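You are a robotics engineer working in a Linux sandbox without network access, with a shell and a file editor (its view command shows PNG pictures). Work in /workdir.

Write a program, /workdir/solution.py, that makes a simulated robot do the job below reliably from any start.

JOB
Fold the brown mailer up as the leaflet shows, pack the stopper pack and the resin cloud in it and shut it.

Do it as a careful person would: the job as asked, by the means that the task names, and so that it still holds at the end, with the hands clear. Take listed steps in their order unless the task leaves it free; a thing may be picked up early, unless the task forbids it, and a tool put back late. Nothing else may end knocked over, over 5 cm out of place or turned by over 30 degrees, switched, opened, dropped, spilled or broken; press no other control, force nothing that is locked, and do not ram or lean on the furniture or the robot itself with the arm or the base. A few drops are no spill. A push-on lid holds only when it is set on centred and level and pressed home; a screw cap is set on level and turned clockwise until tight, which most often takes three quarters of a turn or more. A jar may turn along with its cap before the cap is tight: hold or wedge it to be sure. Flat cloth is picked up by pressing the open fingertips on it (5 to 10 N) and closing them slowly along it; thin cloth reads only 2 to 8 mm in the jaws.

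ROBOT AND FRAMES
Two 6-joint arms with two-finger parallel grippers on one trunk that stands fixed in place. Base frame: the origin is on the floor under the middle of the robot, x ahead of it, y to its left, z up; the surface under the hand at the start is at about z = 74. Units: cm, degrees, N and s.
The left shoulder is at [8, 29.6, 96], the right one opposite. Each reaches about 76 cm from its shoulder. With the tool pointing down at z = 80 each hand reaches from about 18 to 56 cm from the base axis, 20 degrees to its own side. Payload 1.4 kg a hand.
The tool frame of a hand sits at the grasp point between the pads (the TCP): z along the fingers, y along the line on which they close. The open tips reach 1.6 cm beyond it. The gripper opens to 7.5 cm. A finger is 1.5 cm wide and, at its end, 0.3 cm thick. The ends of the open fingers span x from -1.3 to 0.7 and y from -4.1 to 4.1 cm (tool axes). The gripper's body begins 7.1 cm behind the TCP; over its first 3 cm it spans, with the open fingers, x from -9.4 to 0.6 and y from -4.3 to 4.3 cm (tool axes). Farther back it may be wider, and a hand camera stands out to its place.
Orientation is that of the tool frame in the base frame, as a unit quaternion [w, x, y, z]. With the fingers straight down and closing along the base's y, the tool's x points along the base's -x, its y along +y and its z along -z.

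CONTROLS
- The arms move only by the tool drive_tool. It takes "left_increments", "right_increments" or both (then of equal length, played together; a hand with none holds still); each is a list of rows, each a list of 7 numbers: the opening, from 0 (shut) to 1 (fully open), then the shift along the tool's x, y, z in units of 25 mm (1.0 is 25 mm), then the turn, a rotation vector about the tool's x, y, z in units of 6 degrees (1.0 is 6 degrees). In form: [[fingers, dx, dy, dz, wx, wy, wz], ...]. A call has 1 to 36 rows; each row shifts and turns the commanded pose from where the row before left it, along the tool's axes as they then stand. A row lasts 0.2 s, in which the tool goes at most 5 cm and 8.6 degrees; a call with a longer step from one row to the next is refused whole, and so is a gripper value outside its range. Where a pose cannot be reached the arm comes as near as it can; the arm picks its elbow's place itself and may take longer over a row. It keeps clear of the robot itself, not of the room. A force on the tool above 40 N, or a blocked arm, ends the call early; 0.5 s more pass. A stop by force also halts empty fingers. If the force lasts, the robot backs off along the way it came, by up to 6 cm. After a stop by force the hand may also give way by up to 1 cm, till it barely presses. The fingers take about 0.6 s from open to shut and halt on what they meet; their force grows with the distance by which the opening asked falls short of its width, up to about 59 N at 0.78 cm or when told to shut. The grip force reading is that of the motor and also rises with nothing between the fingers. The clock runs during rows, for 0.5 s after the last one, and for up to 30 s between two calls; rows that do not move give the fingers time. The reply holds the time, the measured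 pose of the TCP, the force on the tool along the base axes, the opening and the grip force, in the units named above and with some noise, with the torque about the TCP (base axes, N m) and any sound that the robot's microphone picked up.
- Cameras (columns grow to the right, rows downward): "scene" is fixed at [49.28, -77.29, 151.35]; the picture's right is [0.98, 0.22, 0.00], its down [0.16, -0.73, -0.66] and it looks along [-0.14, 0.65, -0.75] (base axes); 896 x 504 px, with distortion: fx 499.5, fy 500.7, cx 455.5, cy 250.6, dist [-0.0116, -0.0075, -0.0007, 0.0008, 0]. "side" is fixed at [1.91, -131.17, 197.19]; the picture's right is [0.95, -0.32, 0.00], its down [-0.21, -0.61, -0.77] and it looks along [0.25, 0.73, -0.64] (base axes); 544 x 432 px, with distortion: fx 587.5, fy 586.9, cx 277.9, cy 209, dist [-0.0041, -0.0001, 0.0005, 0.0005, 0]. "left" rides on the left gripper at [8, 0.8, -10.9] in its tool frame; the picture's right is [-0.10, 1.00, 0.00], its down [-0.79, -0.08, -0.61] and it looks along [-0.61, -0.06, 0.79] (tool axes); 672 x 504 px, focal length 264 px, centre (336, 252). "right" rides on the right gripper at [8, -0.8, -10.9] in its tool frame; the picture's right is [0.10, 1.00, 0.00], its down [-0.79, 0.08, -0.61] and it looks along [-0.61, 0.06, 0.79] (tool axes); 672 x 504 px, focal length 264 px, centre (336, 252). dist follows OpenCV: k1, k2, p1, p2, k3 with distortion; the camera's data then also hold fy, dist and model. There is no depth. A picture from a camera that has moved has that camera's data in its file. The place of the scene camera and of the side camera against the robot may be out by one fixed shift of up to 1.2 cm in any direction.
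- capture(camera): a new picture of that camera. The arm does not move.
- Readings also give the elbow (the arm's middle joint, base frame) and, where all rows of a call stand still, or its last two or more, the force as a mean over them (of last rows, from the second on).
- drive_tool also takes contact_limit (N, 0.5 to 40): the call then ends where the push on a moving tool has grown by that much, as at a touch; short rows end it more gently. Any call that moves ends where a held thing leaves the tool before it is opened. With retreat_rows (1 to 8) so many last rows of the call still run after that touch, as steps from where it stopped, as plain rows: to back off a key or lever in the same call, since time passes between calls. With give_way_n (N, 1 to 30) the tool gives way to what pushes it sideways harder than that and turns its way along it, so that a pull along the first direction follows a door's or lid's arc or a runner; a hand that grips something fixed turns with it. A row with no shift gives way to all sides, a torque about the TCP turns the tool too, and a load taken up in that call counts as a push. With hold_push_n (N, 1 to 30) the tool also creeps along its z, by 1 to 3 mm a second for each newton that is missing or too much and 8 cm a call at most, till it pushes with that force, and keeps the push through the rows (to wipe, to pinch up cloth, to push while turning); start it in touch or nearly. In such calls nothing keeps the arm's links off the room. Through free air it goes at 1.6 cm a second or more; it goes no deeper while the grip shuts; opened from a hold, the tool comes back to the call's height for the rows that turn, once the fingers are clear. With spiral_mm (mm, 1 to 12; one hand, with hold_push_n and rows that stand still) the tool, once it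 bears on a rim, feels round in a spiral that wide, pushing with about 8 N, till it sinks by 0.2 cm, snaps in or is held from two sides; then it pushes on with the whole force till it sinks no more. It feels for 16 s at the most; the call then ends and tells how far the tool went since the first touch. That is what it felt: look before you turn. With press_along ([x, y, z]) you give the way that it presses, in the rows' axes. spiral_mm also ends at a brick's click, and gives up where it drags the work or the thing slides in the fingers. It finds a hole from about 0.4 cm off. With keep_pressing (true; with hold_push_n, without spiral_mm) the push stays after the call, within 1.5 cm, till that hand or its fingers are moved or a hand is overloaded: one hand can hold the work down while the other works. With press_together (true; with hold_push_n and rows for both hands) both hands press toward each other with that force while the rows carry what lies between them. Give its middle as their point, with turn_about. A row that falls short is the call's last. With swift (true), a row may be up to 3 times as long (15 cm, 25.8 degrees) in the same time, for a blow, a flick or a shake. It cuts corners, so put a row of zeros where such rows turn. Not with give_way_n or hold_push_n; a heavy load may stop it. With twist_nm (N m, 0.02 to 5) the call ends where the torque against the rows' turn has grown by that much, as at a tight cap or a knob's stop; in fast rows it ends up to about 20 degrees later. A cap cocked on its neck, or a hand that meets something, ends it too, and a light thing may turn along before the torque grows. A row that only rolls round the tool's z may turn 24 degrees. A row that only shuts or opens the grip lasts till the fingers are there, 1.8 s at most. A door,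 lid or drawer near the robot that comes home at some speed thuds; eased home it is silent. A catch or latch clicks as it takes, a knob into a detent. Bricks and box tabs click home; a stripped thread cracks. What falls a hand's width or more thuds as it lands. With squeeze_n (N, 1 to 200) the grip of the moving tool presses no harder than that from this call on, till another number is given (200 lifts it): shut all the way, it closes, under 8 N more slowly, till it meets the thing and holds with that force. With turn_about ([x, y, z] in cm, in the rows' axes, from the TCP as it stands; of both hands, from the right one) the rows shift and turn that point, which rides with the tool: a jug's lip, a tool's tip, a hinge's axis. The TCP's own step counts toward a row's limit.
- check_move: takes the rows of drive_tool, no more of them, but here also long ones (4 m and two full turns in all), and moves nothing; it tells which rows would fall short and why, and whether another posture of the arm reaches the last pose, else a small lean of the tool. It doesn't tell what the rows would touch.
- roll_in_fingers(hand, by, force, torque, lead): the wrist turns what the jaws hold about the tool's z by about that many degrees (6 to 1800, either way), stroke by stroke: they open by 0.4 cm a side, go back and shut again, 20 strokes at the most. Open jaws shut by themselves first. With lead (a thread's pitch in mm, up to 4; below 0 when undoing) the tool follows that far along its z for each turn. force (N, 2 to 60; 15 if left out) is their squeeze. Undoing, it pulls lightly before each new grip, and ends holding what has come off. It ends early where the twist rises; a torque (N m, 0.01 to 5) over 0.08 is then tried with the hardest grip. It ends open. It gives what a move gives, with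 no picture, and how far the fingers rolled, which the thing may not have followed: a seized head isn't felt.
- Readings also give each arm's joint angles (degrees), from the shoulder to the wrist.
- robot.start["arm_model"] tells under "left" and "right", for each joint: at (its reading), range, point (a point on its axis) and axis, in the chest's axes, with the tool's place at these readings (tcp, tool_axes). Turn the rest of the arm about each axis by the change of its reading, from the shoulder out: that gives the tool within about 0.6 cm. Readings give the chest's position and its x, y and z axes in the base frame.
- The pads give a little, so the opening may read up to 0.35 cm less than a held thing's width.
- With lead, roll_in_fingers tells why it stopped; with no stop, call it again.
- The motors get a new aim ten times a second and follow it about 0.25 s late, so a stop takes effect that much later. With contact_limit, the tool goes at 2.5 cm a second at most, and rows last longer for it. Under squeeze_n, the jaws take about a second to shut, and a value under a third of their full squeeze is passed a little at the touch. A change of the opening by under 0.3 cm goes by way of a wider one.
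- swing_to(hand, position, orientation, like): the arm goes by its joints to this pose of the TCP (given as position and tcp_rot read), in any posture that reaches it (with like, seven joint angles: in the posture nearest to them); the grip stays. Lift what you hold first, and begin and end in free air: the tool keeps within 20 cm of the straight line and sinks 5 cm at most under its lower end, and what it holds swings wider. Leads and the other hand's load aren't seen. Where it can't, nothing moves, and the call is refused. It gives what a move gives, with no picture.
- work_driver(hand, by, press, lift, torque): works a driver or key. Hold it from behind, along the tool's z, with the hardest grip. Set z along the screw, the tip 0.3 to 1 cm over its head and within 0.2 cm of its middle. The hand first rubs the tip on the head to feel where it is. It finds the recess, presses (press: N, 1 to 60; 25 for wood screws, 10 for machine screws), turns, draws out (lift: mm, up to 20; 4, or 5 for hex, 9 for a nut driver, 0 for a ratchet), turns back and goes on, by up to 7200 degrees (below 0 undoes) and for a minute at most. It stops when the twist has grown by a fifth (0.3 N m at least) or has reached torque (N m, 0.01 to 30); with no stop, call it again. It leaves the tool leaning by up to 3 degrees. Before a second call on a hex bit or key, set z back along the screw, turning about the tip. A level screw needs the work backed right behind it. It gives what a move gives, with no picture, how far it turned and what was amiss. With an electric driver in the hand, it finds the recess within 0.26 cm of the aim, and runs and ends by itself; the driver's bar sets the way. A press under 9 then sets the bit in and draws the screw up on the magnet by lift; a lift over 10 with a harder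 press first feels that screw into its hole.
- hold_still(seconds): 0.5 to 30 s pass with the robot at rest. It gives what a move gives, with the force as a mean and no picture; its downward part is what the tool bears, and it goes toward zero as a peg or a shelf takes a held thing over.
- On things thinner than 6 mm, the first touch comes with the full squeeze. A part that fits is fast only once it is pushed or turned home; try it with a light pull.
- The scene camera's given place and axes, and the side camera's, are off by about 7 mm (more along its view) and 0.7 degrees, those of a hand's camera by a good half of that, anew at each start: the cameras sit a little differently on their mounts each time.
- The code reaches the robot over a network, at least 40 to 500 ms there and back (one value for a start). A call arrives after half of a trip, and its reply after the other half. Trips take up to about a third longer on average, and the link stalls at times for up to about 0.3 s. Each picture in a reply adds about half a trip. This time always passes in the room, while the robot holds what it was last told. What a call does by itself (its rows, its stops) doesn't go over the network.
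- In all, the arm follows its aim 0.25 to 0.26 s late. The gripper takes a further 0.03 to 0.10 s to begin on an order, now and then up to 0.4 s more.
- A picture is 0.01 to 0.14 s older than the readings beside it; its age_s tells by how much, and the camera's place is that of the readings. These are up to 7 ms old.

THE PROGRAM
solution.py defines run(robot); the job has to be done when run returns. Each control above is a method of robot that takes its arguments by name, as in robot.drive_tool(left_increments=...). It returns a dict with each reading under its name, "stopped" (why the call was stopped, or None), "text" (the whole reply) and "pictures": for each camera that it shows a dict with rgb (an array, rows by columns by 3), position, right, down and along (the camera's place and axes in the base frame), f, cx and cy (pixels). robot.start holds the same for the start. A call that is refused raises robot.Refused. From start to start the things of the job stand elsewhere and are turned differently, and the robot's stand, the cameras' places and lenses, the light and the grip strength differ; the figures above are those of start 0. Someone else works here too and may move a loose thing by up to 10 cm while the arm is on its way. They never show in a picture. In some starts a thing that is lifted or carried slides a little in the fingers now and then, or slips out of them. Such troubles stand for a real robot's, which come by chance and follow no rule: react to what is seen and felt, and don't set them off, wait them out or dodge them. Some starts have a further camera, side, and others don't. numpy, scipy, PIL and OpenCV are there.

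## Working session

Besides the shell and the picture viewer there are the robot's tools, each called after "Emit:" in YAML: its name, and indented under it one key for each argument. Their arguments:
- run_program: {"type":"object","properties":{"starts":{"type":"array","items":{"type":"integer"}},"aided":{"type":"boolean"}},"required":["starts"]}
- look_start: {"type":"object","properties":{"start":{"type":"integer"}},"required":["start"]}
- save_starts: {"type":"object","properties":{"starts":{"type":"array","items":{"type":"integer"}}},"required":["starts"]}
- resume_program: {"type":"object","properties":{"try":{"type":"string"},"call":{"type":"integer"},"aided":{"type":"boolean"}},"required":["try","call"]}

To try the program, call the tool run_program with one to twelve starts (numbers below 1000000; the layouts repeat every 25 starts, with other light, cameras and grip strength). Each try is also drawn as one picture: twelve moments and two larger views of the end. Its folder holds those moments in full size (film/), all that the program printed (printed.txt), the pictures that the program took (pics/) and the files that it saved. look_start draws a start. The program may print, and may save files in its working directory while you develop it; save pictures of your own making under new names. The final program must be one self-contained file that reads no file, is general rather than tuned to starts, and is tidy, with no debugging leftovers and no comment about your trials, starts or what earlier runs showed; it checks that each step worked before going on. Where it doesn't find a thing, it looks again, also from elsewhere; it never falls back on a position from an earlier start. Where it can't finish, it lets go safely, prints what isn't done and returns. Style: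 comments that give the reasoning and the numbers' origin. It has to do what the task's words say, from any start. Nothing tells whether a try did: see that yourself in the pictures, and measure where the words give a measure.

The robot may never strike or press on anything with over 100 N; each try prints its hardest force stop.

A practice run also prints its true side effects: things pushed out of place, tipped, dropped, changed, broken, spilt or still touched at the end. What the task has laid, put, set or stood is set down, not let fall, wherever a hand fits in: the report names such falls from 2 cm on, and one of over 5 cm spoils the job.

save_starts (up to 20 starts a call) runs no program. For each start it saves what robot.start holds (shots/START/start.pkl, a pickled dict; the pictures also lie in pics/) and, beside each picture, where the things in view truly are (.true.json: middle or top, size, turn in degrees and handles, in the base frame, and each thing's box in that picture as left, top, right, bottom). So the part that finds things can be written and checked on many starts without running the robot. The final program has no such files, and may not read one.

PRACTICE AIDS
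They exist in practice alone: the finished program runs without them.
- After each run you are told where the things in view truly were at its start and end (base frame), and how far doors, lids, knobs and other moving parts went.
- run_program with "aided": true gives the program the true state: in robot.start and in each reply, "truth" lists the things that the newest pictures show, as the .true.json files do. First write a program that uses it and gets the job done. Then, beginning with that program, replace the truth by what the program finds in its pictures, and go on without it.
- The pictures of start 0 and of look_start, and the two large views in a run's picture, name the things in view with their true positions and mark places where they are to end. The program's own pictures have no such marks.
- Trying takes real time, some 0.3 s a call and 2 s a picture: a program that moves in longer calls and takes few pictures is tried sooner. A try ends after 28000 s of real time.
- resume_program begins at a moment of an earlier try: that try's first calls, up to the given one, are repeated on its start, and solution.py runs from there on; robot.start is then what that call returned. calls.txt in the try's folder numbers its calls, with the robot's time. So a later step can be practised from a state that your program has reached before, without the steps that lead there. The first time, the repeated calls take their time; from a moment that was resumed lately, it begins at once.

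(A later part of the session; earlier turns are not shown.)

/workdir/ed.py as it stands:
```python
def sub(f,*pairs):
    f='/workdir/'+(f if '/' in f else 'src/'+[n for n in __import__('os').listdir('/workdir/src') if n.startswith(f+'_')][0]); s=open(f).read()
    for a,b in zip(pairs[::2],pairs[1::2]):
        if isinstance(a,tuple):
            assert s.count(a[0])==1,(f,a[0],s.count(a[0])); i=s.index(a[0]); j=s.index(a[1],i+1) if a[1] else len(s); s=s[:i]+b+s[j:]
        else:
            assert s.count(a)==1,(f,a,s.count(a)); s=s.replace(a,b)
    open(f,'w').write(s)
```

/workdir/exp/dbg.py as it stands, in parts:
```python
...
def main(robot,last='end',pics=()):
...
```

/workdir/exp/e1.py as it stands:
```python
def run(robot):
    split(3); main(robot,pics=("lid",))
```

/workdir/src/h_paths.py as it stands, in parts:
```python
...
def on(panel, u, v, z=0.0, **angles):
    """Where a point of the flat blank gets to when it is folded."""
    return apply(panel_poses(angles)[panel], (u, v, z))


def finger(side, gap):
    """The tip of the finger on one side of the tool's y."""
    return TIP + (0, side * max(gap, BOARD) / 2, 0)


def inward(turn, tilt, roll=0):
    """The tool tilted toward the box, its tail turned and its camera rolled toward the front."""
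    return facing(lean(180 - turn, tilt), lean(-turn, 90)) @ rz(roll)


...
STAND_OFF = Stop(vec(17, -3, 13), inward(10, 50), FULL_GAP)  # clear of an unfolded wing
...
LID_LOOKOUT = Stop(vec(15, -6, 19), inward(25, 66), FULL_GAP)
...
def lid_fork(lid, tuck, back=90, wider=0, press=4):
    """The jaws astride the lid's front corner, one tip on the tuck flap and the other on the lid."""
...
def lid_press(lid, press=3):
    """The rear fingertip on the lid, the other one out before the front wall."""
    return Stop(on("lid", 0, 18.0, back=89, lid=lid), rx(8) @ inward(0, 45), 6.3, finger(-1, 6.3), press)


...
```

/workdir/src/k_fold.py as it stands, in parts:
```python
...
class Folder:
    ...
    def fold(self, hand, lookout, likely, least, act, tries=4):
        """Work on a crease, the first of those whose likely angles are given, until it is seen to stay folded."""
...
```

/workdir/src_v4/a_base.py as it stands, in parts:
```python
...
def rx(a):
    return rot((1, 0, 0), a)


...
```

```bash
cd /workdir; ./lw 73 | tail -n +10
```

```text
409 r [0 6.9 19.5] [0.2 0 -0.2] F [-5 9 1] g 6.0
412 r [0 4.6 19.5] [0.4 0.2 -0.5] F [-2 2 10] g 0.2 lid=8 tuck=15
414 r [0 3.1 18.6] [0.2 0.3 -0.4] F [0 1 7] g 0.2 tuck=48
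416 r [0 2.4 17.2] [0.3 0.1 -0.3] F [1 0 7] g 0.2 tuck=77
418 r [0 2.7 16.2] [0.3 0.3 0.7] F [2 -2 4] g 2.3 lid=5 tuck=79
420 r [0 3.4 15 ] [0.3 0.4 0.8] F [2 -2 1] g 3.0 tilt=2 tuck=106
423 r [0 2.7 17.5] [0.2 0.1 0 ] F [-1 1 -3] g 0.2 tuck=74
425 r [0 1.8 17.9] [0.1 0.2 0.1] F [0 -1 -3] g 1.0 tilt=0 back=88 tuck=66
427 r [4 -0.5 21.9] [0 0.2 0 ] F [-3 3 0] g 3.0 tuck=62
429 r [15 -6 19] [0.2 0.1 -0.1] F [-2 4 0] g 7.5
431 47.5 -1.9 -105 err -0.5 -0.1 -0 tuck:63~1(62) m 217/251
== fold lid 0
432 r [0 1.5 22.1] [0.3 -0.2 0.1] F [4 -4 -2] g 7.5
434 r [0 0.7 15.4] [0.1 -0.1 0 ] F [1 0 5] g 6.4 tuck=104
436 r [0 2 14.8] [0.1 -0.2 -0.3] F [-1 1 3] g 3.6 tuck=123 wingL=94
438 r [0 -0.6 13.2] [0.1 0.5 -0.3] F [1 -1 2] g 4.2 back=91 lid=9 tuck=127
440 r [0 -3.2 9.5] [0 0.8 0.1] F [-3 3 2] g 4.1 x=47.3 lid=33 tuck=135
442 r [0 -3.8 6.6] [-0.3 1 0.8] F [4 -3 7] g 4.5 lid=43
444 r [0 -1 8.5] [-0.5 2.5 1.7] F [5 -1 8] g 6.5 y=-1.9 lid=30 tuck=107
446 r [0 -1.3 6.5] [-0.6 4.2 2.8] F [8 0 17] g 6.5 z=75.4 tilt=14 back=86 lid=56
449 >>row 8 r held thing left the tool; the commanded pose is now the measured one
450 r [0 -1.3 17.7] [0.1 0 -0.4] F [0 0 -3] g 6.3 x=42.8 z=74.3 tilt=2 back=89 lid=18 tuck=60
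453 r [15 -6 19] [0.1 -0.1 -0.1] F [0 2 -1] g 7.3 tilt=0 lid=26 tuck=63
455 fit right 72 132 [-0.9 0.6 0 0 -0.1 -0.2]
458 42.6 -1.6 -106 err -0.1 -0.3 0 lid:26~1(26) tuck:62~7(63) innerL:107~5(101) wingR:98~2(91) outerR:83~1(90) m 102/140
== fold lid 1
459 r [0 -3.5 21.4] [0.3 -0.2 0.2] F [0 0 3] g 7.3
461 r [0 -2.7 12.7] [0.2 -0.3 0 ] F [4 -5 2] g 6.9 lid=35 tuck=92
463 r [0 -1.3 12.6] [0.1 -0.2 -0.3] F [-3 4 0] g 4.0 x=43.9 lid=39 tuck=102
465 r [0 -2.5 11.1] [0.1 -0.1 -0.2] F [-3 5 0] g 4.0 frontEL=90 lid=49
467 r [0 -3.5 8.5] [0.1 -0.3 -0.1] F [1 -1 4] g 4.0 back=91 lid=61 tuck=100
469 r [0 -3.8 6.6] [0 -0.2 0 ] F [1 0 5] g 4.6 x=44.5 lid=72 tuck=91
471 r [0 -1 8.5] [0 0.4 0.3] F [3 -2 2] g 6.3 lid=74 tuck=79
473 r [0 -1.3 6.5] [-0.6 0.7 0.8] F [3 -1 7] g 6.3 lid=85 tuck=64
476 r [0 -1.3 17.7] [0 0 0.1] F [0 0 -3] g 6.2 lid=53
478 r [15 -6 19] [0.1 -0.1 0 ] F [-2 0 0] g 7.3
480 44.2 -2.0 -103 err 0.1 -0.3 1 lid:51~1(53) tuck:64~1(63) innerL:107~5(101) wingR:98~2(91) outerR:83~1(90) m 204/235
== fold lid 2
481 r [0 -7.1 18.2] [0.1 -0.2 0.2] F [4 -3 -1] g 7.3
483 r [0 -4.6 8.9] [0.1 -0.4 -0.2] F [3 -5 1] g 7.3 x=45 yaw=-103 lid=58 tuck=88
485 r [0 -3.3 9.4] [0.2 -0.3 -0.3] F [1 -2 2] g 4.1 x=46.3 y=-2.4 yaw=-101 lid=60
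487 r [0 -3.5 8.6] [0.3 -0.4 -0.2] F [-1 1 3] g 4.1 lid=64 tuck=86
489 r [0 -3.7 7.4] [0.4 -0.4 -0.3] F [-1 1 1] g 4.5 lid=70 tuck=83
491 r [0 -3.8 6.6] [0.3 -0.3 -0.3] F [1 -1 4] g 4.6 lid=76
493 r [0 -1 8.5] [0.1 0.1 0.2] F [1 -2 0] g 6.2 tuck=79
495 r [0 -1.3 6.5] [-0.7 0.7 0.7] F [0 1 7] g 6.3 lid=85 tuck=62
498 r [0 -1.3 17.7] [0 0.1 0 ] F [-1 0 -3] g 6.2 lid=53
500 r [15 -6 19] [0.1 0.1 -0.2] F [-2 4 1] g 7.5
502 46.0 -2.4 -100 err 0.1 -0.2 1 lid:51~1(53) tuck:64~1(63) wingR:98~2(91) outerR:83~1(90) m 207/242
== fold lid 3
503 r [0 -7.2 18.2] [0.1 -0.1 0 ] F [2 -2 2] g 7.5
505 r [0 -4.7 8.8] [0.1 -0.3 -0.2] F [2 -5 2] g 7.1 x=47.3 yaw=-99 lid=57 tuck=86
507 r [0 -3.3 9.3] [0.2 -0.2 -0.4] F [-2 2 1] g 4.1 x=48.3 lid=61
509 r [0 -3.5 8.5] [0.2 -0.3 -0.5] F [-1 1 1] g 4.1 lid=66
511 r [0 -3.7 7.4] [0.2 -0.2 -0.4] F [2 -2 1] g 4.3 lid=72 tuck=84
513 r [0 -3.8 6.6] [0.2 -0.2 -0.4] F [2 -3 4] g 4.6 lid=76
515 r [0 -1 8.5] [0 0.3 0.2] F [2 -4 2] g 6.3 tuck=79
517 r [0 -1.3 6.5] [-0.6 0.8 0.7] F [2 -2 9] g 6.4 lid=85 tuck=62
520 r [0 -1.3 17.7] [-0.2 0.2 0.2] F [0 0 -3] g 6.3 lid=53
522 r [15 -6 19] [-0.1 0.2 -0.1] F [-1 5 0] g 7.3
524 48.1 -2.1 -98 err -0.6 -0.4 -0 lid:57~1(53) tuck:64~1(63) wingR:97~2(91) m 199/237
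FAILED lid the crease 'lid' does not stay folded
```

```bash
cd /workdir; ./mont v/a.jpg 3 520 runs/073_start2/p43[79]_right.jpg runs/073_start2/p44[1357]_right.jpg
```

```text
(no output)
```

View /workdir/v/a.jpg

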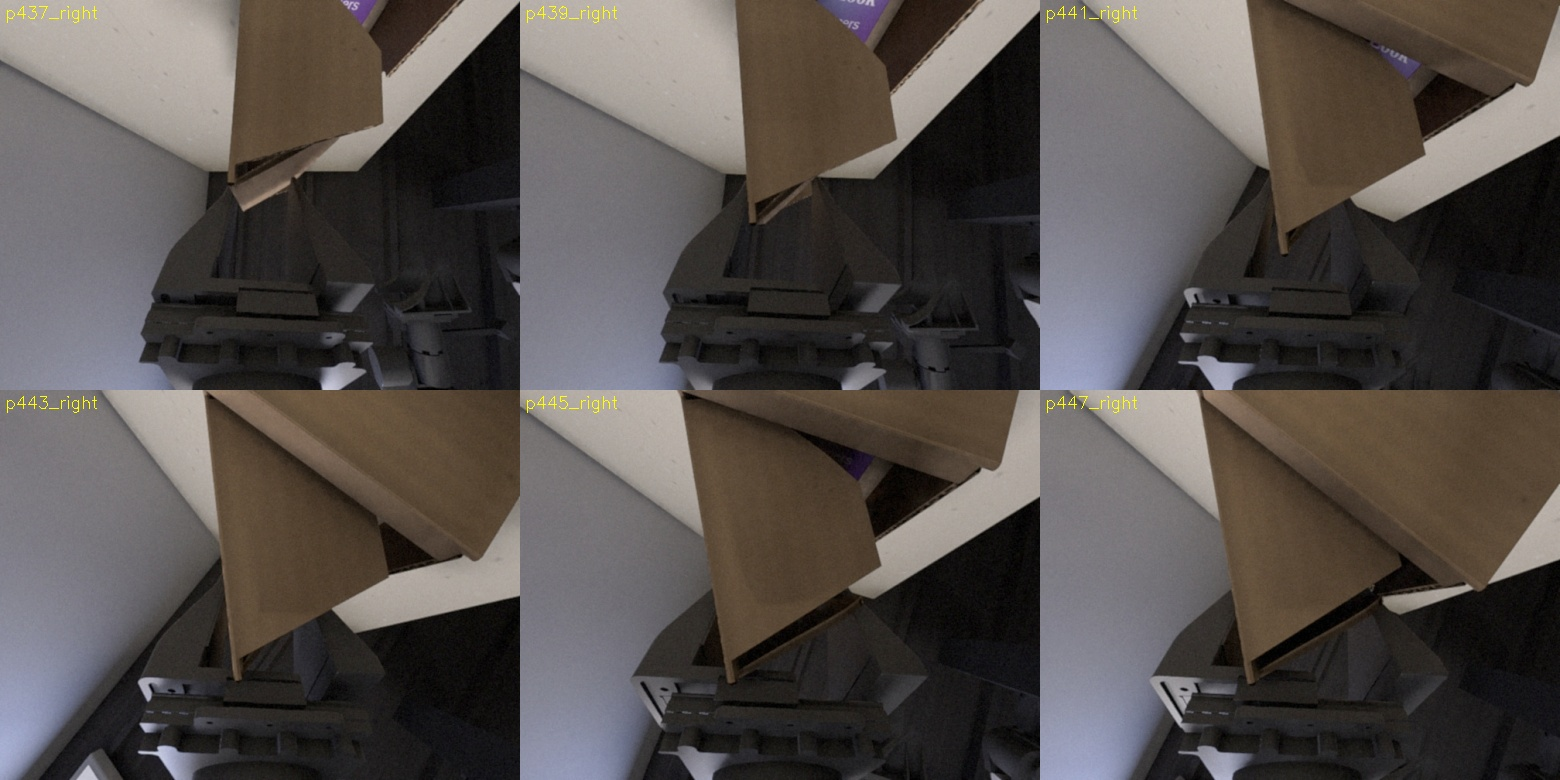

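```bash
cd /workdir; python3 - <<'E'
from ed import sub
sub('h','wrist = rx(np.interp(lid, (28, 60), (0, 30)))','wrist = rx(np.interp(lid, (8, 64), (0, 48)))',
 'wider=0, press=4):','wider=0, press=3):',
 'on("lid", 0, 18.0, back=89, lid=lid), rx(8) @ inward(0, 45), 6.3, finger(-1, 6.3), press)','on("lid", 0, 18.8, back=90, lid=lid), rx(12) @ inward(0, 45), 6, finger(-1, 6), press)')
sub('k','np.linspace(lid, 69, 8)]','np.linspace(lid, 70, 8)]','[lid_press(74)]','[lid_press(75)]')
E
./mk exp/e1.py runs/071_start2/ck_wings.pkl
```

```text
(no output)
```

Emit:
resume_program:
  try: "071_start2"
  call: 399
  aided: true

```text
start 2: the program ran to its end; ended at 921 s after 56 calls; force stops 0; side effects: none; picture: runs/074_start2/film.png
truly, at the start (base frame, cm): brown mailer middle [47.2, -2.8, 74.2], turned -55.0 degrees; stopper pack middle [42.5, -36.8, 75.0], turned 175.0 degrees; brown mailer inside top [47.5, -2.6, 74.3], turned -55.0 degrees; resin cloud middle [41.0, 30.4, 74.9], turned -33.0 degrees; brown mailer left inner wall middle [36.3, 12.6, 74.2], turned to -0.0 degrees (shut 90.0, open 0.0); brown mailer left wall top middle [38.3, 9.8, 74.2], turned to -0.0 degrees (shut 90.0, open 0.0); brown mailer left outer wall middle [40.3, 7.0, 74.2], turned to 0.0 degrees (shut 90.0, open 0.0); brown mailer left front ear middle [34.4, 1.3, 74.2], turned to -0.0 degrees (shut 90.0, open 0.0); brown mailer left back ear middle [47.7, 10.7, 74.2], turned to -0.0 degrees (shut 90.0, open 0.0); brown mailer front wall middle [40.5, -7.6, 74.2], turned to -0.0 degrees (shut 90.0, open 0.0); brown mailer left lid wing middle [54.9, 14.8, 74.2], turned to -0.0 degrees (shut 90.0, open 0.0); brown mailer back wall middle [54.0,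 2.0, 74.2], turned to -0.0 degrees (shut 90.0, open 0.0); brown mailer right front ear middle [46.7, -16.3, 74.2], turned to -0.0 degrees (shut 90.0, open 0.0); brown mailer lid middle [60.7, 6.7, 74.2], turned to -0.0 degrees (shut 90.0, open 0.0); brown mailer right outer wall middle [54.1, -12.6, 74.2], turned to 0.0 degrees (shut 90.0, open 0.0); brown mailer right wall top middle [56.1, -15.5, 74.2], turned to -0.0 degrees (shut 90.0, open 0.0)
truly, at the end (base frame, cm): brown mailer middle [48.2, -2.6, 74.1], turned -105.0 degrees; stopper pack middle [47.9, -6.0, 75.3], turned 163.0 degrees; resin cloud middle [49.1, 0.5, 75.2], turned -15.0 degrees; brown mailer right wall top middle [45.9, -10.8, 80.5], turned to 79.6 degrees (shut 90.0, open 0.0); brown mailer right outer wall middle [45.8, -11.2, 77.3], turned to 89.6 degrees (shut 90.0, open 0.0); brown mailer right inner wall middle [46.0, -10.5, 77.5], turned to 99.6 degrees (shut 90.0, open 0.0); brown mailer right lid wing middle [46.3, -10.1, 78.0], turned to 90.9 degrees (shut 90.0, open 0.0); brown mailer right back ear middle [48.7, -11.6, 77.1], turned to 89.5 degrees (shut 90.0, open 0.0); brown mailer left wall top middle [50.4, 5.6, 80.5], turned to 78.1 degrees (shut 90.0, open 0.0); brown mailer front wall middle [43.1, -1.3, 77.3], turned to 89.1 degrees (shut 90.0, open 0.0); brown mailer tuck flap middle [43.4, -1.3, 77.3], turned to 88.7 degrees (shut 90.0, open 0.0); brown mailer lid middle [48.2, -2.6, 80.3], turned to 90.9 degrees (shut 90.0, open 0.0); brown mailer left outer wall middle [50.5, 5.9, 77.3], turned to 89.7 degrees (shut 90.0, open 0.0); brown mailer left inner wall middle [50.3, 5.2, 77.5], turned to 101.1 degrees (shut 90.0, open 0.0); round mirror middle [52.5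, -43.0, 74.7], turned -90.0 degrees; brown mailer left lid wing middle [50.2, 4.6, 78.0], turned to 94.2 degrees (shut 90.0, open 0.0)
truly, parts that move: brown mailer left inner wall turns from 90 (shut) to 0 (open) degrees: -0 at the start, -0 to 101.2 on the way, 101.1 at the end; brown mailer left wall top turns from 90 (shut) to 0 (open) degrees: -0 at the start, -0 to 78.1 on the way, 78.1 at the end; brown mailer left outer wall turns from 90 (shut) to 0 (open) degrees: 0 at the start, 0 to 89.7 on the way, 89.7 at the end; brown mailer left front ear turns from 90 (shut) to 0 (open) degrees: -0 at the start, -0 to 89.5 on the way, 89.5 at the end; brown mailer left back ear turns from 90 (shut) to 0 (open) degrees: -0 at the start, -0 to 89.5 on the way, 89.5 at the end; brown mailer front wall turns from 90 (shut) to 0 (open) degrees: -0 at the start, -0 to 91.2 on the way, 89.1 at the end; brown mailer left lid wing turns from 90 (shut) to 0 (open) degrees: -0 at the start, -0 to 96.6 on the way, 94.2 at the end; brown mailer back wall turns from 90 (shut) to 0 (open) degrees: -0 at the start, -0 to 91.2 on the way, 91.2 at the end
```

```bash
cd /workdir; ./lw 74 | grep -v '^4[012]'
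```

```text
#### 074_start2
spot [50 -0 -95] -> [48 0 -65] 18 -32
spot [50 -0 -95] -> [46 -2 -105] 18 -17
spot [50 -0 -95] -> [46 -2 -105] 18 -17
== fold tuck 0
431 48.1 -2.1 -105 err -0.4 -0.2 0 tuck:67~1(66) m 225/265
== fold lid 0
432 r [0 1.1 21.8] [0.2 0 -0.2] F [5 -7 -2] g 7.5
434 r [0 0.7 15.4] [0.1 -0.1 0.1] F [1 -3 3] g 6.4 lid=5 tuck=103
436 r [0 2 14.8] [0.2 -0.1 -0.2] F [-2 1 3] g 3.6 tuck=121 wingL=94
438 r [0 -0.7 13.2] [0 0.4 -0.1] F [-3 4 3] g 3.6 back=91 lid=12 tuck=127
440 r [0 -3.3 9.4] [0 0.5 0.3] F [0 1 1] g 4.0 frontEL=90 lid=38
442 r [0 -3.8 6.4] [-0.1 0.2 0.4] F [1 0 3] g 3.9 lid=60 tuck=129
444 r [0 -1.9 8.5] [-0.1 0.9 0.6] F [1 -1 1] g 6.0 lid=67 tuck=106
446 r [0 -2.2 6.3] [0 0.5 0.1] F [-1 1 7] g 6.0 x=48.1 front=89 lid=91 tuck=88
449 r [0 -2.2 17.6] [0.1 0.2 -0.1] F [1 1 -4] g 6.0
451 r [15 -6 19] [0.1 0.1 0 ] F [-1 2 0] g 7.3
453 47.8 -3.3 -105 err 0.8 -0.2 -0 lid:87~1(91) tuck:93~2(89) m 128/143
@lid 453 t=915
@end 454 t=921
```

```bash
cd /workdir; python3 - <<'E'
from ed import sub
sub('h','def lid_press(lid, press=3):','def lid_press(lid, press=3, gap=6):',
 'rx(12) @ inward(0, 45), 6, finger(-1, 6), press)','rx(12) @ inward(0, 45), gap, finger(-1, gap), press)',
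 'lid_fork(60, 120),\n                           lid_press(92), LID_LOOKOUT]','lid_fork(66, 120),\n                           lid_press(92), LID_LOOKOUT]')
sub('k','[lid_press(75)]','[lid_press(78, gap=3), lid_press(80)]',
 'self.fold(hand, LID_LOOKOUT, dict(zip(("lid", "tuck"), zip(*LID_STATES))), 87, act)','self.fold(hand, STAND_OFF, dict(zip(("lid", "tuck"), zip(*LID_STATES))), 86, act)')
E
cat > exp/e1.py <<'E'
def run(robot):
    main(robot)
E
./mk exp/e1.py; cp -r src src_v5
```

```text
(no output)
```

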